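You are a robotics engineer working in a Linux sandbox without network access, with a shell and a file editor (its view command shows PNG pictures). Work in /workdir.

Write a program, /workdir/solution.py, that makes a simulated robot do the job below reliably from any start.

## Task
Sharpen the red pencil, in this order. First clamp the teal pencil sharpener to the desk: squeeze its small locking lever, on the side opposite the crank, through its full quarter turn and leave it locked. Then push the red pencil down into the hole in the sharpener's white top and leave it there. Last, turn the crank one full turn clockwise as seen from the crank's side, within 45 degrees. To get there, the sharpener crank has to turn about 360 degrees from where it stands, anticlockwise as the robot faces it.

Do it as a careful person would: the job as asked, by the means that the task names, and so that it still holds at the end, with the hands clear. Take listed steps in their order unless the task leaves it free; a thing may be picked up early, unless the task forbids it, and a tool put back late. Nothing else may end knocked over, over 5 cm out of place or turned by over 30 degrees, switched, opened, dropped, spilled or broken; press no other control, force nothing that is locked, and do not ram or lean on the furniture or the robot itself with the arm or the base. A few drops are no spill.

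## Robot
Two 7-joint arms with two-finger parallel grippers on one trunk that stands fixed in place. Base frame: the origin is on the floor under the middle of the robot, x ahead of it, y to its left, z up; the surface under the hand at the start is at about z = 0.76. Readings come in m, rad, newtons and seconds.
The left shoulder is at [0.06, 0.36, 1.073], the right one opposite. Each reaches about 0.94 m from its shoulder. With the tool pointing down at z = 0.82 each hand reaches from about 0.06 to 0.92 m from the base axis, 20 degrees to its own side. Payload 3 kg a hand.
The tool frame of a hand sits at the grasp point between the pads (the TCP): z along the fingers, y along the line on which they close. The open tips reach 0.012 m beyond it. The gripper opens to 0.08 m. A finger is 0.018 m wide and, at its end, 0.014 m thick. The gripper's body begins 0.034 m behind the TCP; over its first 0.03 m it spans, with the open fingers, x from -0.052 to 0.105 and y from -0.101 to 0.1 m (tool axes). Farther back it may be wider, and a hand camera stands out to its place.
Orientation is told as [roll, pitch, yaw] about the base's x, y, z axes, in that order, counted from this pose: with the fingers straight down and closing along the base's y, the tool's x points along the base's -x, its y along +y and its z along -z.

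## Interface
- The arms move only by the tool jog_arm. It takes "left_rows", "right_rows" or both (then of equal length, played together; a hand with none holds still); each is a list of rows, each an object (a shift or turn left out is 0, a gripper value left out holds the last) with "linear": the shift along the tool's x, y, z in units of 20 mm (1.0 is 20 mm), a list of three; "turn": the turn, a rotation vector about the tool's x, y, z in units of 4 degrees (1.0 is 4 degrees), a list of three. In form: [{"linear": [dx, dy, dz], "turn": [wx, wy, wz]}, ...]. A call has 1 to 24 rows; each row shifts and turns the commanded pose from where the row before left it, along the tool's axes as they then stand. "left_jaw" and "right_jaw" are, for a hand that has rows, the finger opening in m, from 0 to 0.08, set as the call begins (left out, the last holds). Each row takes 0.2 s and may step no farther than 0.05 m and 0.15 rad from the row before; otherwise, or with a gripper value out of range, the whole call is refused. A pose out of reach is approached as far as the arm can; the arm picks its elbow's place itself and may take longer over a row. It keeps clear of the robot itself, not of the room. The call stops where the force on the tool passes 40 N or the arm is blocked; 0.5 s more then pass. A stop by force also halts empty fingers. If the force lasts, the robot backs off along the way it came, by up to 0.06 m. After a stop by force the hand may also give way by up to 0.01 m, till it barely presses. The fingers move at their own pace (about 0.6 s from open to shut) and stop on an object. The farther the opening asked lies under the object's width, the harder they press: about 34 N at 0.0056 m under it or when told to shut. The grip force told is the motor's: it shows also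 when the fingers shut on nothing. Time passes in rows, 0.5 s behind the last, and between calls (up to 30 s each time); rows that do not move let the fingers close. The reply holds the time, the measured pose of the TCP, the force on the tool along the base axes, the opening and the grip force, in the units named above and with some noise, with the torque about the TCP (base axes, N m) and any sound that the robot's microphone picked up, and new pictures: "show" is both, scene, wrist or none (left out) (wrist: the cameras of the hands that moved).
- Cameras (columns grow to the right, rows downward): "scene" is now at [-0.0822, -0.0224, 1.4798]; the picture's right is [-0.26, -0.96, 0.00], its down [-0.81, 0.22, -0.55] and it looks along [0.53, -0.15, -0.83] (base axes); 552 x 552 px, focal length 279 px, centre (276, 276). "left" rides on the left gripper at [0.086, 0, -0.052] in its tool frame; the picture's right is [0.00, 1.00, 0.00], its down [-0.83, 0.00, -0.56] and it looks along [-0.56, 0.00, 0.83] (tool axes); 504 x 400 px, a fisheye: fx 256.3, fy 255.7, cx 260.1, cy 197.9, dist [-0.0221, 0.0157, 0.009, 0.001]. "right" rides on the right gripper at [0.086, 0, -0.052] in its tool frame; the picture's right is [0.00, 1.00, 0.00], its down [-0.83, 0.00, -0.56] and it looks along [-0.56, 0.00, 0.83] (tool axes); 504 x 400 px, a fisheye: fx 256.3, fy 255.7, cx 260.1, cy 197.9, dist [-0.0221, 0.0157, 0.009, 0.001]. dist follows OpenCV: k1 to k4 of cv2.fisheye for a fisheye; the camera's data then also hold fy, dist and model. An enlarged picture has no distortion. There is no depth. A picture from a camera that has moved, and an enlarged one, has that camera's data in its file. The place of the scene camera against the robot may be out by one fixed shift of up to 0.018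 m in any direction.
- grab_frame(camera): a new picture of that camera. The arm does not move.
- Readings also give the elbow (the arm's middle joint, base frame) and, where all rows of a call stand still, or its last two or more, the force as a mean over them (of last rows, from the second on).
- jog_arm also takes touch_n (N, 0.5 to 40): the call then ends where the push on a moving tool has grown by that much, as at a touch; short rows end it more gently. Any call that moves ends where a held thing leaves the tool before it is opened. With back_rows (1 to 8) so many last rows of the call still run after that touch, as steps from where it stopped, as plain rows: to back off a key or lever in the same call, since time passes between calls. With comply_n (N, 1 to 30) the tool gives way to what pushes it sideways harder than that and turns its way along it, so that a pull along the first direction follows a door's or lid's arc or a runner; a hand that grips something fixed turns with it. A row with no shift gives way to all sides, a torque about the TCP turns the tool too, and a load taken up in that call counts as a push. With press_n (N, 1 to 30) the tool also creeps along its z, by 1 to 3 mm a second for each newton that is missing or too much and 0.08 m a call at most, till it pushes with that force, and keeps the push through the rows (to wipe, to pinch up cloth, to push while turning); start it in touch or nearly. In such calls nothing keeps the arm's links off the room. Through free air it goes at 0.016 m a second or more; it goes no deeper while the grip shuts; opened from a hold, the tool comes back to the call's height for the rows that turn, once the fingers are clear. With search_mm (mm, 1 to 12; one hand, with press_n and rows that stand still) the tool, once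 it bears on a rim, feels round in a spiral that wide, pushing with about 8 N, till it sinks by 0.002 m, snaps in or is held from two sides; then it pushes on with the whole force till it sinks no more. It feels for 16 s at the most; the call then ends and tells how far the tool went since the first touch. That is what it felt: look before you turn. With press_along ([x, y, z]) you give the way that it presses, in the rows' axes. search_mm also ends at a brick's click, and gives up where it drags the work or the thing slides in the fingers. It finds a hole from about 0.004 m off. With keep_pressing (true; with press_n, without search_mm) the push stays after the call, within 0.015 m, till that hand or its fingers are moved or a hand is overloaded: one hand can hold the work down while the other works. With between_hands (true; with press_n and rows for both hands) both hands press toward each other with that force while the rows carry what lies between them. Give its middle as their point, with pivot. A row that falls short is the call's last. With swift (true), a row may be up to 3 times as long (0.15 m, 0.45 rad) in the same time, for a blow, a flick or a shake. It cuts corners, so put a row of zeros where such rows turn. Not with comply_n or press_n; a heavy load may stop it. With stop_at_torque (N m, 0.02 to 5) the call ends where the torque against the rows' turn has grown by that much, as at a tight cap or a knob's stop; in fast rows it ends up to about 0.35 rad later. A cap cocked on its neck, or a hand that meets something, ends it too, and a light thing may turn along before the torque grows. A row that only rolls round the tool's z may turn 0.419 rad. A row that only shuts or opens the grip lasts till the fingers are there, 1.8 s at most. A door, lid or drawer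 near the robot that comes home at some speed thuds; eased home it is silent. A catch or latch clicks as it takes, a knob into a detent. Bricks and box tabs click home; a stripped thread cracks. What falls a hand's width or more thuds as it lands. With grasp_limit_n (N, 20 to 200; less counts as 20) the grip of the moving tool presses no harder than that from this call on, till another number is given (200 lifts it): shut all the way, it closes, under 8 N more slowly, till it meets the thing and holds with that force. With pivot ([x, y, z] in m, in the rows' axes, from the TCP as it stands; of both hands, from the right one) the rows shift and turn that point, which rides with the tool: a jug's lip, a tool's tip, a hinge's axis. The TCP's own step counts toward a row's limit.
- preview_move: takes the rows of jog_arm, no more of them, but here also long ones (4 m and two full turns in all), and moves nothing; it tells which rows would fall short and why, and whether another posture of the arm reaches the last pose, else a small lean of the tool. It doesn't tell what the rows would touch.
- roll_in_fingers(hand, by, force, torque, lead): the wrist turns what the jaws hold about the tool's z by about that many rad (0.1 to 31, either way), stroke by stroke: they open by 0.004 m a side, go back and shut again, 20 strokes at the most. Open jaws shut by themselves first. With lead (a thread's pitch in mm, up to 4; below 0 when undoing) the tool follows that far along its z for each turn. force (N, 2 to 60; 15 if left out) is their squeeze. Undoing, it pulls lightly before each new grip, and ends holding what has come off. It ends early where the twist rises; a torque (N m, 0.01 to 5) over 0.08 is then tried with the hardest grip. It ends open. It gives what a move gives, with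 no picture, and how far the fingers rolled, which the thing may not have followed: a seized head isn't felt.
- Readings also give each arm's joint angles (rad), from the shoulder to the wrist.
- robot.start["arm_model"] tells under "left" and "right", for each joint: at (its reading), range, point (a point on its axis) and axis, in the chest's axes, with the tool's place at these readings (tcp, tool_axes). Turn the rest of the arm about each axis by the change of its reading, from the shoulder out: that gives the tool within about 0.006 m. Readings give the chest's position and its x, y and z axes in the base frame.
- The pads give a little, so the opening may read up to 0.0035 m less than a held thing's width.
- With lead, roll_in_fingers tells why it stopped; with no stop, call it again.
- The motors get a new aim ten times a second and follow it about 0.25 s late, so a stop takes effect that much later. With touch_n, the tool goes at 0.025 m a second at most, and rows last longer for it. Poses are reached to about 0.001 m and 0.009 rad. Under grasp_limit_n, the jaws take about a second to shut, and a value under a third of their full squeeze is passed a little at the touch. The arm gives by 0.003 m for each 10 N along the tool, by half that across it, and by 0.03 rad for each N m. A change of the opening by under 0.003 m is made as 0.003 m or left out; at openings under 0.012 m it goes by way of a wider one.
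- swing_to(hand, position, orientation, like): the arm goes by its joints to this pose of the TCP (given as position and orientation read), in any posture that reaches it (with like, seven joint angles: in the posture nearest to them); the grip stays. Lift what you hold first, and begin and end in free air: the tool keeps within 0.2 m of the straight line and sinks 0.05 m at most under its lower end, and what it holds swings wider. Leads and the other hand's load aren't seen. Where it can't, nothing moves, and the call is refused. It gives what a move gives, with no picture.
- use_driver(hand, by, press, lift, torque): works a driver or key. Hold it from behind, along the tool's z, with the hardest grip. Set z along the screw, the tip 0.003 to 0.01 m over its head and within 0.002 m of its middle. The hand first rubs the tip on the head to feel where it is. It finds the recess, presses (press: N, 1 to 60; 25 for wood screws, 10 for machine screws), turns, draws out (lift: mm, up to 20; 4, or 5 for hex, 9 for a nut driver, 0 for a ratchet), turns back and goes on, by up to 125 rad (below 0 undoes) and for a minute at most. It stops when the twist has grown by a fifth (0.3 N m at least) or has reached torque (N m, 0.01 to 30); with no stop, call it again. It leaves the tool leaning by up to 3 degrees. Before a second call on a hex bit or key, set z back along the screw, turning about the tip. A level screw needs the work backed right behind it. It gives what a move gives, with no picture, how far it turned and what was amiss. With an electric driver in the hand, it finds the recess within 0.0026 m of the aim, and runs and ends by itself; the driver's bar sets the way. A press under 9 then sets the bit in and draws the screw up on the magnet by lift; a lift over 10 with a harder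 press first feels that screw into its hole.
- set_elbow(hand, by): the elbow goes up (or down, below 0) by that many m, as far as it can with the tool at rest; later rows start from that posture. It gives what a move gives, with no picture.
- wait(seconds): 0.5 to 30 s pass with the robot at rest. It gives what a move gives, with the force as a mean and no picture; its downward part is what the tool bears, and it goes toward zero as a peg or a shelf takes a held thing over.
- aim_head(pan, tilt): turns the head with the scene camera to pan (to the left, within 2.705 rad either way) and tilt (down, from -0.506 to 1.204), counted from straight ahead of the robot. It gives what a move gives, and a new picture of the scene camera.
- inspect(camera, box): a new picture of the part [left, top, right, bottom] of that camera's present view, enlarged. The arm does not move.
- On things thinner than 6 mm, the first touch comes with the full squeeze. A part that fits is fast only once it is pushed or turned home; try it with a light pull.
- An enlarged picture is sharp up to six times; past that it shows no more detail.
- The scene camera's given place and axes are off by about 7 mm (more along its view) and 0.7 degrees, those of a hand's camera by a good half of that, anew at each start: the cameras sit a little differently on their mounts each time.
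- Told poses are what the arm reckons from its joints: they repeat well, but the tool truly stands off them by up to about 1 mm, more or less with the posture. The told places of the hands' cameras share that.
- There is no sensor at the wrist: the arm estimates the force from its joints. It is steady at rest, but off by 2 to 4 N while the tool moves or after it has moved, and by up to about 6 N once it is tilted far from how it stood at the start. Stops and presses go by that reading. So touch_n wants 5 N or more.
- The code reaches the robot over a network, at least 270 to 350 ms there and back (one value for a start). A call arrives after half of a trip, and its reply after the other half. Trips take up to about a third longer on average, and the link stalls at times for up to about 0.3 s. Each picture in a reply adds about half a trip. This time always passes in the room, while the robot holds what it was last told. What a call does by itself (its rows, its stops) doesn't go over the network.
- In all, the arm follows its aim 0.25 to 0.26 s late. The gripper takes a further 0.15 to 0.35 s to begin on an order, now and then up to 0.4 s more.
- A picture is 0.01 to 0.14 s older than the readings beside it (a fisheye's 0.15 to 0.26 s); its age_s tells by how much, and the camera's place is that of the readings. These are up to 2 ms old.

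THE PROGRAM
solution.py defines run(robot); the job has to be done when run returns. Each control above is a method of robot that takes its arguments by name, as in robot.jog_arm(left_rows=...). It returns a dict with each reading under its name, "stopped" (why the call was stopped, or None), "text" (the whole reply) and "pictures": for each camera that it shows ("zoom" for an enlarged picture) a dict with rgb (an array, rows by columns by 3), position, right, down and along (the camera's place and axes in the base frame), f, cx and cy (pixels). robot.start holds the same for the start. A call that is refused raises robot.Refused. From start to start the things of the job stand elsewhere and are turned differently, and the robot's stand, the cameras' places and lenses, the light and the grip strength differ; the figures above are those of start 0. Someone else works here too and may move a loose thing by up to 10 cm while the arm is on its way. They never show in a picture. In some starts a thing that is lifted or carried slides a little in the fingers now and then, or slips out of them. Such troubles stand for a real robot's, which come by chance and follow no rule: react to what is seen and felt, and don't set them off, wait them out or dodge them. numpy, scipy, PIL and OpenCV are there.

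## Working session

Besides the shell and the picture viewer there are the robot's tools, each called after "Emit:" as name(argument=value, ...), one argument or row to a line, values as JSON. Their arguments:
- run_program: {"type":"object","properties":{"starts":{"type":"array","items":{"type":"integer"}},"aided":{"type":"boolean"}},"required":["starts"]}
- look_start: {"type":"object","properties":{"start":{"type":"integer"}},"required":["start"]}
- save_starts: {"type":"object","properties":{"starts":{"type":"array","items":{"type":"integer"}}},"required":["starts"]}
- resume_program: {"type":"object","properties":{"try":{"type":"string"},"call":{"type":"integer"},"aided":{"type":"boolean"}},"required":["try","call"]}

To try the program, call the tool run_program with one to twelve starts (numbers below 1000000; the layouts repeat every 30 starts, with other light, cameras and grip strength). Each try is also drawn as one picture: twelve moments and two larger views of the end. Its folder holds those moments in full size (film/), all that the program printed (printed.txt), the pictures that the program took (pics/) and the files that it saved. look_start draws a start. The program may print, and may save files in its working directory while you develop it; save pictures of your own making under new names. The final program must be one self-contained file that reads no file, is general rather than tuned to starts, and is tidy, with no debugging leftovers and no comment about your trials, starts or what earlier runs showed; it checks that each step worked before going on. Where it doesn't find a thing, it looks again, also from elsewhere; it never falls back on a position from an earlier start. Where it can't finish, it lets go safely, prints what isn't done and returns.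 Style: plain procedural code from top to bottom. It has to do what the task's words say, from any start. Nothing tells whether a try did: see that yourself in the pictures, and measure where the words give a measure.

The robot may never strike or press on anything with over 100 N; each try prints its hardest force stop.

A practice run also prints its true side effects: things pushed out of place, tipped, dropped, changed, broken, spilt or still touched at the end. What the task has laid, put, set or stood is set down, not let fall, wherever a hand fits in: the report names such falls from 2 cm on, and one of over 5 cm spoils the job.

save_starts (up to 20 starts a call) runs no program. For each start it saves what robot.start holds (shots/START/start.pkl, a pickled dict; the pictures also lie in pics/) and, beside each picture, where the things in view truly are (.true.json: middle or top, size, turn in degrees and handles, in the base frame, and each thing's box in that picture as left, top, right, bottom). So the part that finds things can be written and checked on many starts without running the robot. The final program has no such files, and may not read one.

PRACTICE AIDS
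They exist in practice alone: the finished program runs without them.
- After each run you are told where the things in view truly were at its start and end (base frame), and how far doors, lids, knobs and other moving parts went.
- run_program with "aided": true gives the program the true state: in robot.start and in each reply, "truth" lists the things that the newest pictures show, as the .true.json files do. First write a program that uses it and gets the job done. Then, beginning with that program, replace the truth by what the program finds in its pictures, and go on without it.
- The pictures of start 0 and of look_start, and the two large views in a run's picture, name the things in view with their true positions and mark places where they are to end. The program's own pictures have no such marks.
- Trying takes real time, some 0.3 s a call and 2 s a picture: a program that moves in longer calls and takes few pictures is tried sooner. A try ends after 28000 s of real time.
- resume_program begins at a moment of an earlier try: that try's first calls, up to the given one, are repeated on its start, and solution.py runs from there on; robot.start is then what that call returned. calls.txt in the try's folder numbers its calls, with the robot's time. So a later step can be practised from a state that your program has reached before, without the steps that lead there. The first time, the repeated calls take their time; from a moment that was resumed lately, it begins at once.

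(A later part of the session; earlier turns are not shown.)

```bash
cd /workdir; ls; wc -l src/*; cat src/00_head.py src/10_geo.py src/20_plan.py
```

```text
__pycache__
an0.py
an1.py
an2.py
an3.py
an4.py
build.sh
chk.py
dat.py
dbg.txt
e1.py
e2.py
e3.py
e4.py
ed.py
ld.py
lib0.py
meas.py
meas2.py
mont.py
mp.py
o1.txt
o2.txt
pics
prof.py
runs
shots
solution.py
src
src_old1
src_old2
src_old3
src_old4
start0
t1.py
t10.py
t11.py
t12.py
t13.py
t14.py
t15.py
t16.py
t17.py
t18.py
t19.py
t2.py
t20.py
t21.py
t22.py
t23.py
t24.py
t25.py
t26.py
t27.py
t28.py
t29.py
t3.py
t30.py
t31.py
t32.py
t33.py
t34.py
t4.py
t5.py
t6.py
t7.py
t8.py
t9.py
tab.py
tr.py
v
zm.py
   85 src/00_head.py
   82 src/10_geo.py
  326 src/20_plan.py
  140 src/30_move.py
   69 src/40_see.py
  153 src/42_sharp.py
   45 src/44_map.py
   97 src/46_pencil.py
  162 src/50_look.py
  282 src/60_job.py
   46 src/80_dbg.py
   29 src/90_aided.py
   29 src/91_collect.py
   26 src/92_clamp.py
   21 src/93_ik.py
   44 src/94_near.py
 1636 total
"""Clamp the pencil sharpener, put the red pencil in and turn the crank once.

The sharpener's frame has its origin under the middle of its foot, x toward the
crank and z up. Poses are 4 x 4 matrices in the base frame unless said otherwise.
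The dict s holds the robot, its newest readings and what has been seen of the desk.
"""
import contextlib
import functools
import itertools

import cv2
import numpy as np
from scipy import ndimage, spatial
from scipy.optimize import least_squares
from scipy.spatial.transform import Rotation

SIDE = {"left": 1.0, "right": -1.0}
OTHER = {"left": "right", "right": "left"}
X, Y, Z = np.eye(3)
DEG = np.pi / 180
FINGERS_DOWN = np.diag([-1.0, 1.0, -1.0, 1.0])
DESK_Z = 0.76
CAMERA_AT = np.array([0.086, 0.0, -0.052])
CAMERA_AXES = np.array([[0.0, 1.0, 0.0], [-0.8264, 0.0, -0.5631], [-0.5631, 0.0, 0.8264]])
CAMERA_DIP = 55.7
WRIST_AT = np.array([0.0, 0.0, -0.2])
FINGER_END = np.array([0.0, 0.0, 0.012])
BALL = 0.05
WAY = 10
PARK = {"left": (0.38, 0.31, 1.12), "right": (0.38, -0.42, 1.12)}
ELBOW_UP = [0.0, -0.75, 0.0, 2.6, 0.0, 1.3, 0.0]
STATIONS = {"left": [((0.36, 0.22, 1.25), 55), ((0.54, 0.3, 1.2), 0), ((0.54, 0.06, 1.2), 0)],
            "right": [((0.36, -0.3, 1.25), -55), ((0.54, -0.36, 1.2), 0), ((0.54, -0.12, 1.2), 0)]}
DETOURS = np.array([(0, 0, 0.07), (0, 0.13, 0.03), (-0.1, 0, 0.05), (-0.08, 0.16, 0.02), (0, 0.05, 0.16)])
AWKWARD, CRAMPED, TOO_RISKY = 2, 4, 8
CREEP, SLOW, MEDIUM, FAST = (0.004, 0.06), (0.008, 0.06), (0.02, 0.1), (0.04, 0.14)
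MAP_CORNER, MAP_CELL, MAP_SHAPE = np.array([0.15, -0.7, 0.75]), 0.008, (110, 175, 72)

HOLE_MOUTH = np.array([0.0, 0.0, 0.12])
SHARPENER_MIDDLE = np.array([0.0, 0.0, 0.06])
HOLE_DEPTH = 0.035
LEVER_HUB = np.array([-0.049, 0.0, 0.022])
LEVER_ARM = 0.032
LOCKED = 80 * DEG
CRANK_HUB = np.array([0.061, 0.0, 0.068])
CRANK_ARM = 0.036
STROKE = 30 * DEG
PENCIL_LENGTH = 0.148
RED_LENGTH = 0.132
PENCIL_RADIUS = 0.004
PENCIL_SUNK = 0.003
HOVER = 0.03

# Solids are given as middle, half sizes and the axis that they are round about (None for a box).
FOOT = ((0, 0, 0.003), (0.052, 0.052, 0.003), 2)
BODY = ((0, 0, 0.045), (0.0305, 0.0335, 0.039), None)
CAP = ((0, 0, 0.0975), (0.031, 0.031, 0.0135), 2)
CROWN = ((0, 0, 0.115), (0.023, 0.023, 0.005), 2)
KNOB = ((0, -0.043, 0.032), (0.006, 0.009, 0.006), 1)
TAB = ((-0.049, 0, 0.054), (0.008, 0.003, 0.008), None)
SHAFT = ((0.038, 0, 0.068), (0.007, 0.007, 0.007), 0)
WEB = ((0.043, 0, 0.086), (0.0015, 0.005, 0.023), None)
HANDLE = ((0.0612, 0, 0.104), (0.0168, 0.0073, 0.0073), 0)
CRANK_SWEEP = ((0.06, 0, 0.068), (0.018, 0.044, 0.044), 0)
STANDING_PENCIL = ((0, 0, 0.18), (0.01, 0.01, 0.06), 2)
LOCKED_TAB = ((-0.049, -0.032, 0.022), (0.008, 0.008, 0.003), None)
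STEM = ((-0.042, 0, 0.036), (0.0015, 0.004, 0.016), None)
TRAY = ((0, -0.0335, 0.0325), (0.026, 0.001, 0.0165), None)
TEAL, WHITE, BLACK, STEEL = (1, 0, 0), (0, 1, 0), (0, 0, 1), (0, 0, 0)
PAINTED = [(FOOT, BLACK), (BODY, TEAL), (CAP, WHITE), (CROWN, WHITE), (TRAY, WHITE), (KNOB, WHITE), (SHAFT, STEEL)]
HOUSING = [FOOT, BODY, CAP, CROWN, KNOB, SHAFT]
HAND = [
    ((0, 0, -0.071), (0.019, 0.102, 0.037), None),
    ((-0.041, 0, -0.064), (0.011, 0.018, 0.019), None),
    ((0.092, 0, -0.068), (0.018, 0.013, 0.018), None),
    ((0.05, 0, -0.081), (0.03, 0.005, 0.012), None),
    ((0, 0, -0.135), (0.046, 0.046, 0.03), 2),
    ((0, 0, -0.127), (0.02, 0.1, 0.02), None),
]


class Upset(Exception):
    """Something did not go as planned, so the step has to be begun again."""


# ---------------------------------------------------------------- geometry

def unit(v):
    return v / np.linalg.norm(v, axis=-1, keepdims=True)


def shift(by):
    by = np.asarray(by, float)
    out = np.tile(np.eye(4), by.shape[:-1] + (1, 1))
    out[..., :3, 3] = by
    return out


def turn(rotvec, about=(0, 0, 0)):
    rotvec = np.asarray(rotvec, float)
    out = shift(np.zeros_like(rotvec))
    out[..., :3, :3] = Rotation.from_rotvec(rotvec.reshape(-1, 3)).as_matrix().reshape(rotvec.shape + (3,))
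    return shift(about) @ out @ shift(-np.asarray(about, float))


def rotvec_of(pose):
    return Rotation.from_matrix(pose[..., :3, :3].reshape(-1, 3, 3)).as_rotvec().reshape(pose.shape[:-2] + (3,))


def place(pose, points):
    return np.asarray(points, float) @ np.swapaxes(pose[..., :3, :3], -1, -2) + (
        pose[..., None, :3, 3] if np.ndim(points) > 1 else pose[..., :3, 3])


def moved_to(pose, position):
    return shift(position - pose[..., :3, 3]) @ pose


def between(start, end, part):
    """The pose that lies the given part of the way from start to end."""
    swing = turn(rotvec_of(np.linalg.inv(start) @ end) * part)
    return shift((end[..., :3, 3] - start[..., :3, 3]) * part) @ start @ swing


def apart(first, second):
    """How far two poses put a point 0.06 m out from their origin apart, at the most."""
    return np.linalg.norm((first - second)[:3, 3]) + 0.06 * np.linalg.norm(rotvec_of(np.linalg.inv(first) @ second))


def level(pose):
    """The pose set upright on the desk."""
    return shift([*pose[:2, 3], DESK_Z]) @ turn(np.arctan2(pose[1, 0], pose[0, 0]) * Z)


def fingers(opening):
    return [solid for side in (-1, 1) for solid in (
        ((0, side * (opening / 2 + 0.007), 0.002), (0.009, 0.007, 0.010), None),
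        ((0, side * (opening / 2 + 0.016), -0.022), (0.011, 0.010, 0.012), None))]


def skin(solids, spacing):
    """Points spread over the surfaces of the solids."""
    points = []
    for middle, half, axis in solids:
        grid = np.stack(np.meshgrid(*[np.linspace(-1, 1, 2 + int(2 * h / spacing)) for h in half]), -1).reshape(-1, 3)
        grid = grid[np.abs(grid).max(axis=1) == 1]
        if axis is not None:
            across = np.arange(3) != axis
            grid[:, across] /= np.maximum(np.linalg.norm(grid[:, across], axis=1, keepdims=True), 1)
        points.append(grid * half + middle)
    return np.concatenate(points)


def distance_to(solids, points):
    """The signed distance from each point to the nearest of the solids."""
    nearest = np.inf
    for middle, half, axis in solids:
        off = [np.abs(points[..., k] - middle[k]) for k in range(3)]
        if axis is None:
            out = [off[k] - half[k] for k in range(3)]
        else:
            out = [off[axis] - half[axis], np.hypot(off[axis - 1], off[axis - 2]) - half[axis - 1]]
        outside = np.sqrt(sum(np.maximum(d, 0) ** 2 for d in out))
        nearest = np.minimum(nearest, outside + np.minimum(np.maximum.reduce(out), 0))
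    return nearest


# ---------------------------------------------------------------- choosing arm poses

def joints_of(s, hand):
    return np.array(s["now"][hand + "_joint angles"])


def arm_chain(s, hand, joints):
    """The joints' points and axes and the tool's pose at these joint angles."""
    model = s["arms"][hand]
    frame = s["chest"] @ shift(np.zeros(joints.shape[:-1] + (3,)))
    points, axes = [], []
    for k, (point, axis) in enumerate(zip(model["point"], model["axis"])):
        points.append(place(frame, point))
        axes.append(frame[..., :3, :3] @ axis)
        frame = frame @ turn(np.multiply.outer(joints[..., k] - model["at"][k], axis), point)
    tool = shift(model["tcp"])
    tool[:3, :3] = np.transpose(model["tool_axes"])
    return np.stack(points, -2), np.stack(axes, -2), frame @ tool


def arm_body(s, hand, joints):
    """The tool's pose, and the middles of balls of BALL radius that cover the arm from elbow to flange."""
    points, axes, tool = arm_chain(s, hand, joints)
    elbow, wrist = points[..., 3, :], points[..., 4, :]
    plate = -SIDE[hand] * 0.07 * axes[..., 5, :]
    balls = [place(tool, (0, 0, -0.17)), place(tool, (0, 0, -0.215)), wrist, wrist + plate]
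    balls += [wrist + (elbow - wrist) * part + plate * bulge
              for part, bulge in ((0.25, 1), (0.5, 0.7), (0.5, 0), (0.75, 0), (1, 0.8), (1, -0.8))]
    return tool, np.stack(balls, -2)


def travel(hand, start, goals, steps):
    """Paths to the goals on which the wrist goes straight and the hand spins the way its last joint allows."""
    def split(pose):
        lean = pose @ FINGERS_DOWN
        spin = np.arctan2(lean[..., 1, 0] - lean[..., 0, 1], lean[..., 0, 0] + lean[..., 1, 1])
        spin = SIDE[hand] * ((SIDE[hand] * spin + 260 * DEG) % (2 * np.pi) - 260 * DEG)
        spin = np.multiply.outer(spin, Z)
        return np.concatenate([place(pose, WRIST_AT), rotvec_of(lean @ turn(-spin)), spin], -1)[..., None, :]

    mix = split(start) + (split(goals) - split(start)) * (np.arange(1, steps + 1) / steps)[:, None]
    return shift(mix[..., :3]) @ turn(mix[..., 3:6]) @ turn(mix[..., 6:]) @ FINGERS_DOWN @ shift(-WRIST_AT)


def follow(s, hand, paths):
    """Joint angles along each path, moving them as little as the arm itself does; and how far each pose is missed."""
    low, high = np.transpose(s["arms"][hand]["range"])
    joints = np.tile(joints_of(s, hand), (len(paths), 1))
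    lead_in = travel(hand, arm_chain(s, hand, joints[0])[2], paths[:, 0], 4)
    angles, misses = [], []
    for goal in np.swapaxes(np.concatenate([lead_in, paths], 1), 0, 1):
        for part in (0.5, 1, 1, 1):
            points, axes, tool = arm_chain(s, hand, joints)
            error = np.concatenate([goal[:, :3, 3] - tool[:, :3, 3], 0.2 * rotvec_of(goal @ np.linalg.inv(tool))], 1)
            jac = np.concatenate([np.cross(axes, tool[:, None, :3, 3] - points), 0.2 * axes], 2)
            pull = np.linalg.solve(np.swapaxes(jac, 1, 2) @ jac + 1e-4 * np.eye(6), part * error[..., None])
            joints = np.clip(joints + np.clip((jac @ pull)[..., 0], -0.4, 0.4), low, high)
        angles.append(joints)
        misses.append(np.linalg.norm(error, axis=1))
    return np.stack(angles[4:], 1), np.stack(misses[4:], 1)


def lack(value, wanted, least):
    """0 where the value is as wanted, 1 where it is down to the least that will do."""
    return (np.maximum(wanted - value, 0) / (wanted - least)) ** 2


def arms_cost(tool, balls, other_tool, other_balls):
    """The cost of two arms coming near each other, given their tools' poses and their balls."""
    solids = HAND + [((0, 0, -0.011), (0.011, 0.03, 0.023), None)]
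    gaps = [distance_to(solids, place(np.linalg.inv(other_tool) @ tool, skin(solids, 0.05))) + 0.015,
            distance_to(solids, place(np.linalg.inv(other_tool), balls)) - BALL,
            distance_to(solids, place(np.linalg.inv(tool), other_balls)) - BALL,
            np.linalg.norm(balls[..., None, :] - other_balls[..., None, :, :], axis=-1).min(-1) - 2 * BALL]
    return lack(np.min([gap.min(-1) for gap in gaps], axis=0), 0.055, 0.025)


def room_gap(s, points):
    """How far the points are from the things that were mapped on the desk."""
    cells = np.clip(((points - MAP_CORNER) / MAP_CELL).astype(int), 0, np.array(MAP_SHAPE) - 1)
    return s["room"][cells[..., 0], cells[..., 1], cells[..., 2]]


def posture_cost(s, hand, joints, carried=()):
    """The cost of each series of joint angles, under about 1 where it is safe.

    It counts joint limits, posture, the sharpener, the desk, the other things on it and the other arm.
    """
    low, high = np.transpose(s["arms"][hand]["range"])
    shell = skin([*HAND, *carried], 0.016)
    inward = np.linalg.inv(s["sharpener"])
    other = arm_body(s, OTHER[hand], joints_of(s, OTHER[hand]))
    worst = 0
    for angles in np.swapaxes(joints, 0, 1):
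        tools, balls = arm_body(s, hand, angles)
        points = place(tools, shell)
        gap = distance_to(s["solids"], place(inward @ tools, shell)).min(-1)
        worst = np.maximum(worst, [
            lack(np.minimum(angles - low, high - angles).min(-1), 0.45, 0.08),
            lack(angles[:, 3], 1.2, 0.6),
            lack(-np.abs(angles[:, 2]), -0.7, -1.7),
            lack(gap, 0.012, 0.004) + lack(gap, 0.004, 0.003),
            lack(distance_to(s["solids"], place(inward, balls)).min(-1) - BALL, 0.03, 0.005),
            lack(points[..., 2].min(-1) - DESK_Z, 0.03, 0.012),
            lack(balls[..., 2].min(-1) - BALL - DESK_Z, 0.13, 0.06),
            arms_cost(tools, balls, *other),
            lack(room_gap(s, points).min(-1), 0.04, 0.015),
            lack(room_gap(s, balls).min(-1) - BALL, 0.07, 0.03)])
    s["costs"] = worst  #DBG
    return worst.sum(0)


def rate(s, hand, paths, carried=()):
    """The cost of each path of the tool, counting what is out of reach, and the joint angles along it."""
    joints, misses = follow(s, hand, paths)
    return posture_cost(s, hand, joints, carried) + lack(-misses.max(1), -0.001, -0.004), joints


def passing_cost(s, hand, ways, carried):
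    """The cost of sweeping close by the sharpener on each of these ways. Away from their ends, more room is wanted."""
    start = np.tile(arm_chain(s, hand, joints_of(s, hand))[2], (len(ways), 1, 1, 1))
    poses = np.concatenate([between(np.concatenate([start, ways[:, :-1]], 1), ways, part) for part in (1 / 3, 2 / 3, 1)], 1)
    from_ends = np.min([np.linalg.norm((poses - end)[..., :3, 3], axis=-1) for end in (start, ways[:, -1:])], axis=0)
    gaps = distance_to(s["solids"], place(np.linalg.inv(s["sharpener"]) @ poses, skin([*HAND, *carried], 0.025))).min(-1)
    return lack(gaps / np.minimum(0.01 + 0.25 * from_ends, 0.04), 1, 0.6).max(1)


def best_routes(s, hand, works, jaw, bias=0, carried=(), keep=12):
    """The cheapest of these series of poses, each with a way to it from where the hand is, with the fingers open by jaw.

    Gives their costs, their poses and the joint angles along them, the cheapest first.
    """
    bias = np.zeros(len(works)) + bias
    best = np.argsort(rate(s, hand, works, carried)[0] + bias)[:keep]
    start = arm_chain(s, hand, joints_of(s, hand))[2]
    paths = []
    for offset in DETOURS * (1, SIDE[hand], 1):
        way = [shift(offset * part) @ works[best, :1] for part in (2 / 3, 1 / 3)]
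        paths.append(np.concatenate([travel(hand, start, shift(offset) @ works[best, 0], WAY - 2), *way, works[best]], 1))
    paths = np.concatenate(paths)
    cost, joints = rate(s, hand, paths, carried)
    cost = cost + passing_cost(s, hand, paths[:, :WAY + 1], [*fingers(jaw), *carried])
    cost = (cost.reshape(-1, len(best)) + bias[best] + 0.03 * np.arange(len(DETOURS))[:, None]).ravel()
    order = cost.reshape(-1, len(best)).argmin(0) * len(best) + np.arange(len(best))
    order = order[np.argsort(cost[order])]
    s["costs"] = s["costs"][:, order]  #DBG
    return cost[order], paths[order], joints[order]


def supposing(s, hand=None, joints=None, **changes):
    """A copy of the state in which an arm stands elsewhere or something else is changed."""
    now = dict(s["now"], **({hand + "_joint angles": joints} if hand else {}))
    return dict(s, now=now, **changes)


def leaning(roll, pitch, yaw):
    """Tool poses for all mixes of these degrees: fingers down, pitched, spun, then rolled about x."""
    roll, pitch, yaw = np.transpose(list(itertools.product(roll, pitch, yaw)))[..., None] * DEG
    return turn(roll * X) @ turn(yaw * Z) @ turn(pitch * Y) @ FINGERS_DOWN


def hold_works():
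    """In the sharpener's frame: ways to take it by its cap, from poised to round the cap."""
    grips = shift((0, 0, 0.101)) @ leaning([0], [-60, -45, -30, -15, 15, 30], range(0, 360, 20))
    return np.stack([grips @ shift(-back * Z) for back in (0.06, 0.03, 0)], 1)


def press_works():
    """In the sharpener's frame: ways to bring shut fingertips down to just over its top."""
    tools = leaning([0], [-60, -45, -30, -15, 15, 30], range(0, 360, 20))
    tools = tools @ shift(np.outer(np.sign(tools[:, 2, 0]), 0.009 * X) - FINGER_END)
    return np.stack([shift(HOLE_MOUTH + height * Z) @ tools for height in (0.05, 0.025, 0.003)], 1)


def nudge_works():
    """In the sharpener's frame: ways to bring shut fingertips down beside its cap and up close to it."""
    tools = leaning([0], [-30, -45], range(0, 360, 20)) @ shift(0.009 * X - FINGER_END)
    inward = unit(tools[:, :3, 2] * (1, 1, 0))
    return np.stack([shift((CAP[0][2] + height) * Z - (CAP[1][0] + gap) * inward) @ tools
                     for gap, height in ((0.02, 0.04), (0.02, 0), (0.005, 0))], 1)


def lever_work(tool):
    """In the sharpener's frame: shut fingers come down beside the lever's tab and push it over."""
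    tool = tool @ shift(-FINGER_END)
    points = place(tool, skin(fingers(0)[::2], 0.002))
    outward = min(-0.002, 0.012 - points[:, 0].max())
    poses = []
    for angle in np.linspace(0, 90, 7) * DEG:
        local = place(turn(-angle * X), points) + outward * X
        reach = -local[(np.abs(local[:, 0]) < 0.008) & (np.abs(local[:, 2]) < 0.008), 1].min()
        poses.append(shift(LEVER_HUB + place(turn(angle * X), (outward, 0.003 + reach, LEVER_ARM))) @ tool)
    beside = shift(0.008 * Y) @ poses[0]
    return np.array([shift(0.03 * Z - 0.015 * X) @ beside, beside] + poses)


@functools.cache
def lever_works():
    tools = np.concatenate([leaning([-20, 0, 20], [-24, -32, -40, -50], range(-60, 61, 15)),
                            leaning([-20, 0, 20], [32, 42, 52], range(135, 226, 15))])
    works = np.array([lever_work(tool) for tool in tools])
    return works[distance_to(HOUSING, place(works, skin(HAND + fingers(0), 0.008))).min(axis=(1, 2)) > 0.004]


def lever_routes(s, hand):
    works = lever_works()
    return best_routes(s, hand, s["sharpener"] @ works, 0, 0.5 * np.abs(works[:, 0, 1, 2]))


def lever_choice(s):
    """The cheapest way to press the sharpener down with one hand and push its lever with the other.

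    Gives the cost, the pushing hand, and the holding hand's costs and routes.
    """
    options = []
    for hand in SIDE:
        push_costs, _, push_joints = lever_routes(s, hand)
        hold_costs, hold_routes, hold_joints = best_routes(s, OTHER[hand], s["sharpener"] @ press_works(), 0, keep=40)
        pusher = arm_body(s, hand, push_joints[:, None, WAY - 3::5])
        holder = arm_body(s, OTHER[hand], hold_joints[None, :, -1:])
        costs = push_costs[:, None] + hold_costs + arms_cost(*pusher, *holder).max(-1)
        order = np.argsort(costs.min(0))
        options.append((costs.min(), hand, hold_costs[order], hold_routes[order]))
    return min(options, key=lambda option: option[0])


def stroke_works(angle, sweep, camera_outside):
    """In the sharpener's frame: ways to hold the crank's handle at this angle and go on with it by sweep.

    The handle doesn't spin, so the hand turns along as far as the handle would else roll out of the fingers.
    """
    rolls = range(-60, 61, 15)
    tools = leaning(rolls, range(30, 61, 10), [0]) if camera_outside else leaning(rolls, range(-38, 5, 7), [180])
    twist = sweep * abs(np.sin(angle + sweep / 2))
    return np.stack([shift(place(turn(-(angle + sweep * part) * X, CRANK_HUB), CRANK_HUB + (0.01, 0, CRANK_ARM)))
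                     @ turn(twist * (0.5 - part) * X) @ tools @ shift(-0.003 * Z) for part in (0, 1 / 3, 2 / 3, 1)], 1)


def crank_choice(s):
    """The hand, and the way round that it is held, for which the worst stroke of the crank is cheapest."""
    s = supposing(s, solids=HOUSING + [STANDING_PENCIL])
    options = []
    for hand, camera_outside in itertools.product(SIDE, (False, True)):
        works = np.concatenate([stroke_works(k * STROKE, STROKE, camera_outside) for k in (0, 2, 4, 5, 6, 7, 9)])
        costs = rate(s, hand, s["sharpener"] @ works[:, ::3])[0].reshape(7, -1)
        options.append((costs.min(1).max(), hand, camera_outside))
    return min(options)


def clear_of_handle(s, tools):
    """Where open fingers that are round the crank's handle come from and go to: back along their length and outward."""
    return shift(0.008 * s["sharpener"][:3, 0]) @ tools @ shift(-0.035 * Z)


def handle_routes(s, hand, sweep, camera_outside):
    """Ways to the crank's handle for a first stroke."""
    works = s["sharpener"] @ stroke_works(s["crank"], sweep, camera_outside)
    return best_routes(s, hand, np.concatenate([clear_of_handle(s, works[:, :1]), works], 1), 0.03)


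def next_stroke(s, hand, sweep, camera_outside):
    """The cheapest stroke from where the crank stands, with no more change of hold than is worth while."""
    works = s["sharpener"] @ stroke_works(s["crank"], sweep, camera_outside)
    change = np.linalg.norm(rotvec_of(np.linalg.inv(tool_pose(s, hand)) @ works[:, 0]), axis=1)
    costs = rate(s, hand, works)[0] + 0.3 * change + 10 * (change > 65 * DEG)
    s["costs"] = s["costs"][:, np.argsort(costs)]  #DBG
    return costs.min(), works[costs.argmin()]


def pencil_solids(held):
    """Small boxes along a pencil that has the given pose in the tool's frame."""
    middles = place(held, np.outer(np.linspace(-0.5, 0.5, 9) * PENCIL_LENGTH, X))
    return [(middle, (PENCIL_RADIUS,) * 3, None) for middle in middles]


def pencil_grips():
    """Poses of the pencil in the tool's frame, x toward its point; and what speaks against each.

    The grips near its ends and with the hand pitched are for a pencil that lies close to something.
    """
    for pitch, back, facing in itertools.product((0, -12, 25), (0.04, 0.025, 0.06, 0.01, -0.02, -0.052), (-1, 1)):
        lowest = FINGER_END - 0.009 * np.sign(pitch) * X
        level_tool = shift(lowest) @ turn(-pitch * DEG * Y) @ shift((facing * back - lowest[0], 0, -PENCIL_SUNK))
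        yield level_tool @ FINGERS_DOWN @ turn(np.pi * (facing > 0) * Z), min(30 * abs(back - 0.04), 1.5) + abs(pitch) / 25


def pencil_routes(s, hand, pencil, held):
    """Ways down to a place on the desk where the pencil lies or is to lie."""
    grip = pencil @ np.linalg.inv(held)
    tips = place(np.linalg.inv(s["sharpener"]) @ grip, skin(fingers(0.03), 0.01))
    missed = sum(apart(grip, pose) < 0.015 for pose in s["missed"])
    works = np.array([[shift(height * Z) @ grip for height in (0.1, 0.03, 0)]])
    return best_routes(s, hand, works, 0.03, lack(distance_to(s["solids"], tips).min(), 0.008, 0.005) + 2 * missed)


def insert_routes(s, hand, held):
    """Ways to bring the pencil upright over the hole, side on to the head and in its sight, and to push it in from there."""
    mouth = place(s["sharpener"], HOLE_MOUTH)
    upright = turn(np.outer(np.arange(0, 360, 10) * DEG, Z)) @ turn(90 * DEG * Y) @ np.linalg.inv(held)
    over = shift(mouth + (PENCIL_LENGTH / 2 + HOVER) * Z) @ upright[:, None]
    pushed_in = rate(s, hand, shift(-(HOVER + HOLE_DEPTH) * Z) @ over, fingers(0.03))[0]
    balls = arm_body(s, hand, follow(s, hand, over)[0])[1]
    sight = np.linspace(s["lenses"]["scene"]["position"], mouth + PENCIL_LENGTH / 2 * Z, 60)[:, None]
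    hidden = lack(np.linalg.norm(balls - sight, axis=-1).min(axis=(1, 2)) - BALL, 0.06, 0.01)
    unseen = sum(upright[:, :3, 2] @ way > 0.9 for way in s["unseen"])
    edge_on = lack(np.abs(upright[:, 0, 1]), 0.9, 0.5)
    return best_routes(s, hand, over, 2 * PENCIL_RADIUS, pushed_in + edge_on + hidden + unseen, pencil_solids(held))


def pencil_choice(s, pencil):
    """The hand and grip with which it is cheapest to pick the pencil up and put it in, and the routes to that grip.

    A grip with which it can't be put in still serves to lay it where there is more room.
    """
    picks = [(drawback, hand, held, *pencil_routes(s, hand, pencil, held))
             for (held, drawback), hand in itertools.product(pencil_grips(), SIDE)]
    options = []
    for drawback, hand, held, costs, routes, joints in sorted(picks, key=lambda pick: pick[0] + pick[3][0]):
        if all(option[0] > drawback + costs[0] for option in options):
            direct = insert_routes(supposing(s, hand, joints[0, WAY]), hand, held)[0][0]
            onward = min(direct, AWKWARD + insert_routes(s, hand, held)[0][0], CRAMPED)
            dbg(s, "pick", hand, held[:3, 3], held[2, 0], costs[0], "|", onward)  #DBG
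            options.append((drawback + costs[0] + onward, hand, held, costs, routes))
    return min(options, key=lambda option: option[0])[1:]
```

```bash
cd /workdir; cat src/30_move.py src/60_job.py
```

```text
# ---------------------------------------------------------------- moving

def call(s, control, **arguments):
    try:
        reply = getattr(s["robot"], control)(**arguments)
    except s["robot"].Refused as refusal:
        raise Upset(f"{control} was refused: {refusal}") from refusal
    sounds(s, reply)  #DBG
    s["now"] = {**s["now"], **reply}
    return reply


def tool_pose(s, hand):
    pose = shift(s["now"][hand + "_position"])
    pose[:3, :3] = Rotation.from_euler("xyz", s["now"][hand + "_orientation"]).as_matrix()
    return pose @ FINGERS_DOWN


def grip_width(s, hand):
    return s["now"][hand + "_grip_width"]


def jog(s, hand, path, pace=SLOW, jaw=None, **options):
    """Plays the path, whose first pose stands for the hand's present aim. False if the arm was stopped."""
    rows = []
    for start, end in zip(path[:-1], path[1:]):
        step = np.linalg.inv(start) @ end
        count = 1 + int(max(np.linalg.norm(step[:3, 3]) / pace[0], np.linalg.norm(rotvec_of(step)) / pace[1]))
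        for k in range(count):
            row = np.linalg.inv(between(start, end, k / count)) @ between(start, end, (k + 1) / count)
            rows.append({"linear": (row[:3, 3] / 0.02).tolist(), "turn": (rotvec_of(row) / (4 * DEG)).tolist()})
    if jaw is not None:
        options[hand + "_jaw"] = jaw
    for first in range(0, len(rows), 24):
        if call(s, "jog_arm", **{hand + "_rows": rows[first:first + 24]}, **options)["stopped"]:
            dbg(s, "stopped", hand, s["now"]["stopped"], s["now"][hand + "_contact_force"])  #DBG
            return False
    return True


def go(s, hand, poses, pace=SLOW, jaw=None, **options):
    """Takes the hand through these poses in free air."""
    if not jog(s, hand, [tool_pose(s, hand), *poses], pace, jaw, **options):
        raise Upset(f"the {hand} arm was stopped on its way: {s['now']['stopped']}")


def stand(s, hand, rows, jaw=None, **options):
    """Rows without motion, to work the fingers or to press."""
    return jog(s, hand, [np.eye(4)] * (rows + 1), jaw=jaw, **options)


def press(s, hand, way, force, rows, **options):
    """Presses with this force along a way that is given in the base frame."""
    return stand(s, hand, rows, press_n=force, press_along=(unit(way) @ tool_pose(s, hand)[:3, :3]).tolist(), **options)


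def holds(s, hand, width):
    """Whether the fingers are pressing on something of about this width."""
    return s["now"][hand + "_grasp_force"] > 5 and abs(grip_width(s, hand) + 0.002 - width) < 0.002 + 0.1 * width


def swing_to_rest(s, hand):
    """Brings the arm to rest by its joints, with the elbow up. False if that is refused."""
    dbg(s, "swing", hand, joints_of(s, hand))  #DBG
    try:
        call(s, "swing_to", hand=hand, position=list(PARK[hand]), orientation=[0, 0, 0], like=ELBOW_UP)
    except Upset:
        dbg(s, "REFUSED")  #DBG
        return False
    return True


def park(s, hand, carried=()):
    """Takes the hand from free air to its resting place by the safest of a few ways."""
    tool, rest = tool_pose(s, hand), shift(PARK[hand]) @ FINGERS_DOWN
    carried = [*fingers(grip_width(s, hand)), *carried]
    paths = np.array([travel(hand, tool, rest, 10)] + [
        [shift(offset / 2) @ tool, shift(offset) @ tool, *travel(hand, shift(offset) @ tool, rest, 8)]
        for offset in DETOURS * (1, SIDE[hand], 1)])
    costs = rate(s, hand, paths, carried)[0] + passing_cost(s, hand, paths, carried) + 0.05 * np.arange(len(paths))
    joints = np.linspace(joints_of(s, hand), ELBOW_UP, 11)[None, 1:]
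    swing = arm_chain(s, hand, joints)[2]
    sag = min(tool[2, 3], rest[2, 3]) - swing[..., 2, 3].min()
    swing_cost = posture_cost(s, hand, joints, carried) + passing_cost(s, hand, swing, carried) + lack(-sag, -0.03, -0.04)
    dbg(s, "park", hand, costs, swing_cost)  #DBG
    if costs.min() < swing_cost[0] + 0.7 or not swing_to_rest(s, hand):
        go(s, hand, paths[costs.argmin()], FAST)
        if abs(joints_of(s, hand)[2]) > 0.35:
            swing_to_rest(s, hand)


def arrive(s, hand, costs, routes, jaw=None):
    """Goes along the best route's way and on to the first pose of its work. Gives the poses of that work."""
    if costs[0] > TOO_RISKY:
        raise Upset(f"the {hand} arm has too little room")
    s["last"] = hand
    foreseen = follow(s, hand, routes[:1])[0][0, WAY]  #DBG
    go(s, hand, routes[0, :WAY - 2], FAST, jaw)
    go(s, hand, routes[0, WAY - 2:WAY + 1], MEDIUM)
    dbg(s, "arrived", hand, joints_of(s, hand), "off", float(np.abs(foreseen - joints_of(s, hand)).max()), (tool_pose(s, hand) - routes[0, WAY])[:3, 3] * 1000)  #DBG
    return routes[0, WAY:]


def let_go(s, hand):
    """Opens the fingers, if they hold something."""
    if s["now"][hand + "_grasp_force"] > 5 and grip_width(s, hand) > 0.003:
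        stand(s, hand, 5, jaw=min(grip_width(s, hand) + 0.024, 0.08))


def back_off(s, hand):
    """Draws the fingers back along their length, less far if that would stretch the arm."""
    tool = tool_pose(s, hand)
    poses = tool @ shift(-np.outer([0.06, 0.035, 0.015], Z))
    jog(s, hand, [tool, poses[np.argmin(rate(s, hand, poses[:, None])[0] + (0, 0.5, 1))]])


def withdraw(s):
    """Lets go and brings both hands to rest, the last to come first."""
    hands = s["last"], OTHER[s["last"]]
    for hand in hands:
        let_go(s, hand)
    for hand, _ in itertools.product(hands, range(3)):
        if np.linalg.norm(tool_pose(s, hand)[:3, 3] - PARK[hand]) > 0.02:
            with contextlib.suppress(Upset):
                back_off(s, hand)
                park(s, hand)


def attempt(s, step, *arguments):
    """Runs a step and brings the hands to rest, however it ends. Gives what the step gives, None after a setback."""
    try:
        result = step(s, *arguments)
    except Upset as problem:
        print("Setback:", problem)
        dbg(s, "SETBACK", problem)  #DBG
        result = None
    withdraw(s)
    return result


# ---------------------------------------------------------------- clamping the sharpener

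def roomy_place(s, home):
    """Where the sharpener should stand for both hands to have room: as it is, or a few centimetres off its home."""
    def cost_at(pose):
        there = supposing(s, sharpener=pose)
        crowded = lack(room_gap(s, place(pose, skin(s["solids"], 0.02))).min(), 0.04, 0.02)
        return lever_choice(there)[0] + crank_choice(there)[0] + crowded

    options = [(cost_at(s["sharpener"]) - 1.5, s["sharpener"])]
    if options[0][0] > 1.5:
        for way, spin in itertools.product((135, 180, 225), (-24, 0, 17)):
            there = shift(0.038 * place(turn(way * DEG * Z), X)) @ home @ turn(spin * DEG * Z)
            options.append((cost_at(there), there))
    dbg(s, "places", np.array([option[0] for option in options]))  #DBG
    return min(options, key=lambda option: option[0])[1]


def come_close(s, hand, costs, routes, jaw):
    """Brings the hand to the end of the best route to the sharpener, looking at it on the way. Gives the tool's pose."""
    work = arrive(s, hand, costs, routes, jaw)
    for pose in work[1:]:
        check_sharpener(s, hand)
        go(s, hand, [pose], touch_n=10)
    return work[-1]


def move_sharpener(s, goal):
    """Lifts the sharpener just clear of the desk and stands it at the goal."""
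    works = hold_works()
    options = []
    for hand in SIDE:
        at_goal = rate(supposing(s, sharpener=goal), hand, goal @ works, fingers(0.08))[0]
        options.append((hand, *best_routes(s, hand, s["sharpener"] @ works, 0.08, at_goal, fingers(0.08))[:2]))
    hand, costs, routes = min(options, key=lambda option: option[1][0])
    dbg(s, "move", hand, costs[0], describe(s, routes[0, -1]))  #DBG
    grip = come_close(s, hand, costs, routes, 0.08)
    stand(s, hand, 6, jaw=0, grasp_limit_n=200)
    if not holds(s, hand, 2 * CAP[1][0]):
        raise Upset("the fingers missed the sharpener's cap")
    carried = np.linalg.inv(grip) @ s["sharpener"]
    there, lift = goal @ np.linalg.inv(carried), shift(0.004 * Z)
    jog(s, hand, [grip, lift @ grip, lift @ there, there], CREEP)
    s["sharpener"] = level(tool_pose(s, hand) @ carried)
    dbg(s, "moved", s["now"][hand + "_contact_force"], truths(s))  #DBG


def press_lever_home(s, hand, end, unloaded):
    """Presses on in small steps from the end of the lever's arc. True if the lever's stop is felt at that height."""
    for _ in range(20):
        force, short = s["now"][hand + "_contact_force"][2] - unloaded, tool_pose(s, hand)[2, 3] - end[2, 3]
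        dbg(s, "press", force, short * 1000)  #DBG
        if force > (16 if short < 0.0015 else 28) or short < -0.007 or not jog(s, hand, [end, shift(-0.0012 * Z) @ end]):
            break
    return force > 16 and -0.007 < short < 0.002


def push_lever(s):
    """One hand presses the sharpener onto the desk while the other pushes the lever over. True if it felt home."""
    _, pusher, costs, routes = lever_choice(s)
    dbg(s, "lever", _, pusher, costs[0], describe(s, routes[0, -1]))  #DBG
    holder = OTHER[pusher]
    poised = come_close(s, holder, costs, routes, 0)
    costs, routes, _ = lever_routes(s, pusher)
    dbg(s, "push", costs[0], why(s), describe(s, routes[0, -1]), _[0, WAY])  #DBG
    work = arrive(s, pusher, costs, routes, 0)
    check_sharpener(s, pusher)
    go(s, pusher, work[1:2], touch_n=10)
    unloaded = s["now"][pusher + "_contact_force"][2]
    # A pressing arm pushes outward too, so the press leans back from that, and a little against the lever's push.
    slant = 0.12 * s["sharpener"][:3, 1] - 0.18 * unit(X - 0.4 * SIDE[holder] * Y)
    dbg(s, "free", s["now"][holder + "_contact_force"], s["sharpener"][:2, 1])  #DBG
    if not press(s, holder, slant - Z, 29, 10, keep_pressing=True) or apart(tool_pose(s, holder), poised) > 0.015:
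        raise Upset("the fingers did not come to bear on the sharpener's top")
    dbg(s, "holding", apart(tool_pose(s, holder), poised), s["now"][holder + "_contact_force"], truths(s))  #DBG
    s["lever"] = 90 * DEG
    if not jog(s, pusher, work[1:], CREEP):
        raise Upset("the lever's push was stopped")
    dbg(s, "pushed", unloaded, s["now"][pusher + "_contact_force"], (tool_pose(s, pusher) - work[-1])[:3, 3] * 1000, s["now"][holder + "_contact_force"])  #DBG
    home = press_lever_home(s, pusher, work[-1], unloaded)
    dbg(s, "pressed", home, s["now"][pusher + "_contact_force"], (tool_pose(s, pusher) - work[-1])[:3, 3] * 1000, truths(s))  #DBG
    for hand in (pusher, holder):
        go(s, hand, [shift(0.02 * Z) @ tool_pose(s, hand)])
    return home


def gives_way(s):
    """Whether the sharpener yields to a light push from the side, as a loose one does."""
    works = s["sharpener"] @ nudge_works()
    hand, costs, routes = min([(hand, *best_routes(s, hand, works, 0, carried=fingers(0))[:2]) for hand in SIDE],
                              key=lambda option: option[1][0])
    dbg(s, "nudge", hand, costs[0], describe(s, routes[0, -1]))  #DBG
    work = arrive(s, hand, costs, routes, 0)
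    go(s, hand, work[1:], touch_n=10)
    inward = unit(work[2, :3, 3] - work[1, :3, 3])
    unloaded = inward @ s["now"][hand + "_contact_force"]
    for _ in range(14):
        jog(s, hand, [work[2], shift(0.0015 * inward) @ work[2]])
        resistance = unloaded - inward @ s["now"][hand + "_contact_force"]
        dbg(s, "nudged", resistance, (tool_pose(s, hand) - work[2])[:3, 3] @ inward * 1000)  #DBG
        if resistance > 7:
            break
    go(s, hand, work[1:2])
    return resistance <= 7


def clamp(s):
    """Locks the lever. That needs more than one sign, and its stop felt counts twice as much as the sight of it."""
    measure_sharpener(s)
    home, goal, signs = s["sharpener"], None, 0
    for _ in range(8):
        if s["lever"] > 25 * DEG:
            goal = s["sharpener"]
        elif goal is None or apart(goal, s["sharpener"]) > 0.012:
            goal = roomy_place(s, home)
        felt = attempt(s, push_lever) if apart(goal, s["sharpener"]) <= 0.012 else attempt(s, move_sharpener, goal)
        left_at = s["sharpener"]
        measure_sharpener(s)
        if np.linalg.norm((s["sharpener"] - left_at)[:2, 3]) > 0.012:
            home = s["sharpener"] @ np.linalg.inv(left_at) @ home
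        if felt is not None:
            signs += 2 * felt + int(s["lever"] > LOCKED)
        if signs >= 3:
            break
    else:
        raise Upset("the lever would not go over")
    s["solids"] = HOUSING + [WEB, HANDLE, LOCKED_TAB]
    if attempt(s, gives_way):
        raise Upset("the sharpener's foot has not taken hold")


# ---------------------------------------------------------------- the pencil

def pick_pencil(s, pencil):
    """Picks the pencil up. Gives the hand and the pencil's pose in its frame."""
    hand, held, costs, routes = pencil_choice(s, pencil)
    arrive(s, hand, costs, routes, 0.03)
    grip = pencil_under(s, hand, pencil) @ np.linalg.inv(held)
    go(s, hand, [shift(0.035 * Z) @ grip], touch_n=12)
    grip = pencil_under(s, hand, pencil) @ np.linalg.inv(held)
    jog(s, hand, [tool_pose(s, hand), grip], touch_n=8)
    dbg(s, "down", (tool_pose(s, hand) - grip)[:3, 3] * 1000)  #DBG
    stand(s, hand, 6, jaw=0, grasp_limit_n=200)
    if not holds(s, hand, 2 * PENCIL_RADIUS):
        s["missed"].append(grip)
        raise Upset("the fingers missed the pencil")
    go(s, hand, [shift(0.03 * Z) @ grip])
    dbg(s, "picked", grip_width(s, hand))  #DBG
    go(s, hand, [shift(0.13 * Z) @ grip], MEDIUM)
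    return hand, held


def push_pencil_in(s, hand, held):
    """Brings the held pencil over the hole and pushes it home. Gives None, or else how it is now held."""
    mouth = place(s["sharpener"], HOLE_MOUTH)
    for _ in range(3):
        if insert_routes(s, hand, held)[0][0] > AWKWARD:
            park(s, hand, pencil_solids(held))
        costs, routes, _ = insert_routes(s, hand, held)
        dbg(s, "insert", costs[0], why(s), describe(s, routes[0, -1]))  #DBG
        if costs[0] > CRAMPED:
            break
        arrive(s, hand, costs, routes)
        for _ in range(4):
            held = see_held_pencil(s, hand, held)
            pencil = tool_pose(s, hand) @ held
            point, tilt = place(pencil, PENCIL_LENGTH / 2 * X), np.cross(pencil[:3, 0], -Z)
            aim = shift(mouth + 0.01 * Z - point) @ turn(tilt, point) @ tool_pose(s, hand)
            if np.linalg.norm(tilt) > 0.2:
                break
            go(s, hand, [aim])
            if np.linalg.norm(point - mouth - 0.01 * Z) < 0.003:
                jog(s, hand, [tool_pose(s, hand), shift(-(HOLE_DEPTH + 0.02) * Z) @ aim], CREEP, touch_n=10)
                depth = aim[2, 3] - tool_pose(s, hand)[2, 3] - 0.01
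                dbg(s, "in", depth, s["now"][hand + "_contact_force"], truths(s, "p"))  #DBG
                if depth > 0.025:
                    press(s, hand, -Z, 12, 6)
                    dbg(s, "in", aim[2, 3] - tool_pose(s, hand)[2, 3] - 0.01, s["now"][hand + "_contact_force"], truths(s, "p"))  #DBG
                    return None
                go(s, hand, [shift(0.02 * Z) @ aim])
    return held


def lay_pencil_down(s, hand, held):
    """Lowers the held pencil by touch onto a free part of the desk."""
    options = []
    for across, yaw in itertools.product((-0.15, 0, 0.15), range(0, 360, 45)):
        spot = shift((0.36, across, DESK_Z + PENCIL_RADIUS)) @ turn(yaw * DEG * Z)
        costs, routes, _ = pencil_routes(s, hand, spot, held)
        options.append((costs + lack(np.linalg.norm((spot - s["sharpener"])[:2, 3]), 0.23, 0.15), routes))
    work = arrive(s, hand, *min(options, key=lambda option: option[0][0]))
    jog(s, hand, [tool_pose(s, hand), shift(-0.003 * Z) @ work[-1]], touch_n=8)


def fetch_pencil(s):
    """Finds the pencil, picks it up and pushes it in. If it won't go in, it is laid down for a new grip."""
    hand, held = pick_pencil(s, find_pencil(s))
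    try:
        held = push_pencil_in(s, hand, held)
    finally:
        if held is not None and holds(s, hand, 2 * PENCIL_RADIUS):
            go(s, hand, [shift(0.04 * Z) @ tool_pose(s, hand)])
            lay_pencil_down(s, hand, held)
    s["solids"] = s["solids"] + [STANDING_PENCIL]


def insert_pencil(s):
    """Fetches the pencil, again if it is dropped or missed, till it is seen to stand in the hole."""
    bare = s["solids"]
    for _ in range(15):
        attempt(s, fetch_pencil)
        s["solids"] = bare + [STANDING_PENCIL]
        if pencil_stands(s):
            return
        s["solids"] = bare
    raise Upset("the pencil would not go in")


# ---------------------------------------------------------------- the crank

def work_crank(s, goal):
    """Turns the crank on to the goal, stroke by stroke, taking a new hold of the handle for each."""
    _, hand, camera_outside = crank_choice(s)
    count = int(np.ceil(abs(goal - s["crank"]) / STROKE - 0.2))
    sweep = (goal - s["crank"]) / count
    costs, routes, _ = handle_routes(s, hand, sweep, camera_outside)
    dbg(s, "crank", hand, camera_outside, costs[0], why(s))  #DBG
    go(s, hand, arrive(s, hand, costs, routes, 0.03)[1:2], touch_n=10)
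    for _ in range(count):
        cost, stroke = next_stroke(s, hand, sweep, camera_outside)
        if cost > TOO_RISKY:
            raise Upset(f"the {hand} arm has too little room at the crank")
        go(s, hand, stroke[:1], MEDIUM)
        stand(s, hand, 6, jaw=0, grasp_limit_n=20)
        dbg_list.append(grip_width(s, hand))  #DBG
        if not (holds(s, hand, 2 * HANDLE[1][1]) and jog(s, hand, stroke, CREEP) and holds(s, hand, 2 * HANDLE[1][1])):
            raise Upset("the fingers lost the crank's handle")
        dbg(s, "stroke", describe(s, stroke[0]), cost, why(s), dbg_list.pop(), grip_width(s, hand), s["now"][hand + "_contact_force"], truths(s))  #DBG
        stand(s, hand, 3, jaw=0.03)
        s["crank"] += sweep
    go(s, hand, [clear_of_handle(s, tool_pose(s, hand))])


def turn_crank(s):
    """Works the crank till it is seen to have made one turn, clockwise from its own side."""
    goal = s["crank"] + 2 * np.pi
    s["solids"] = HOUSING + [STANDING_PENCIL]
    for _ in range(5):
        attempt(s, work_crank, goal)
        measure_sharpener(s, loose=False)
        if abs(goal - s["crank"]) < 20 * DEG:
            return
    raise Upset(f"the crank is {(goal - s['crank']) / DEG:.0f} degrees short of its turn")


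# ---------------------------------------------------------------- the job

def run(robot):
    s = {"robot": robot, "now": dict(robot.start), "arms": robot.start["arm_model"], "last": "left",
         "chest": shift(robot.start["chest position"]), "lenses": dict(robot.start["pictures"]),
         "offsets": {camera: np.zeros(3) for camera in ("scene", *SIDE)}, "room": np.ones(MAP_SHAPE, np.float32),
         "sharpener": shift(-Z), "solids": HOUSING + [WEB, HANDLE, TAB], "lever": 0.0, "crank": 0.0,
         "doubted": shift(-Z), "unseen": [], "missed": []}
    s["chest"][:3, :3] = np.transpose(robot.start["chest axes"])
    s["tag"] = "map"  #DBG
    steps = [("clamping the sharpener", clamp), ("putting the pencil in", insert_pencil), ("turning the crank", turn_crank)]
    try:
        for hand in SIDE:
            go(s, hand, [shift(PARK[hand]) @ FINGERS_DOWN], FAST)
        s["lenses"].update(call(s, "aim_head", pan=0, tilt=0.9)["pictures"])
        survey(s)
        while steps:
            steps[0][1](s)
            steps.pop(0)
        if s["lever"] > LOCKED and pencil_stands(s):
            print("Done: the sharpener is clamped, the pencil is in and the crank has made its turn.")
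        else:
            print("Not done: the lever or the pencil has not stayed in place.")
    except Upset as problem:
        print(f"Not done: {', '.join(name for name, _ in steps)} ({problem}).")
        with contextlib.suppress(Upset):
            withdraw(s)
```

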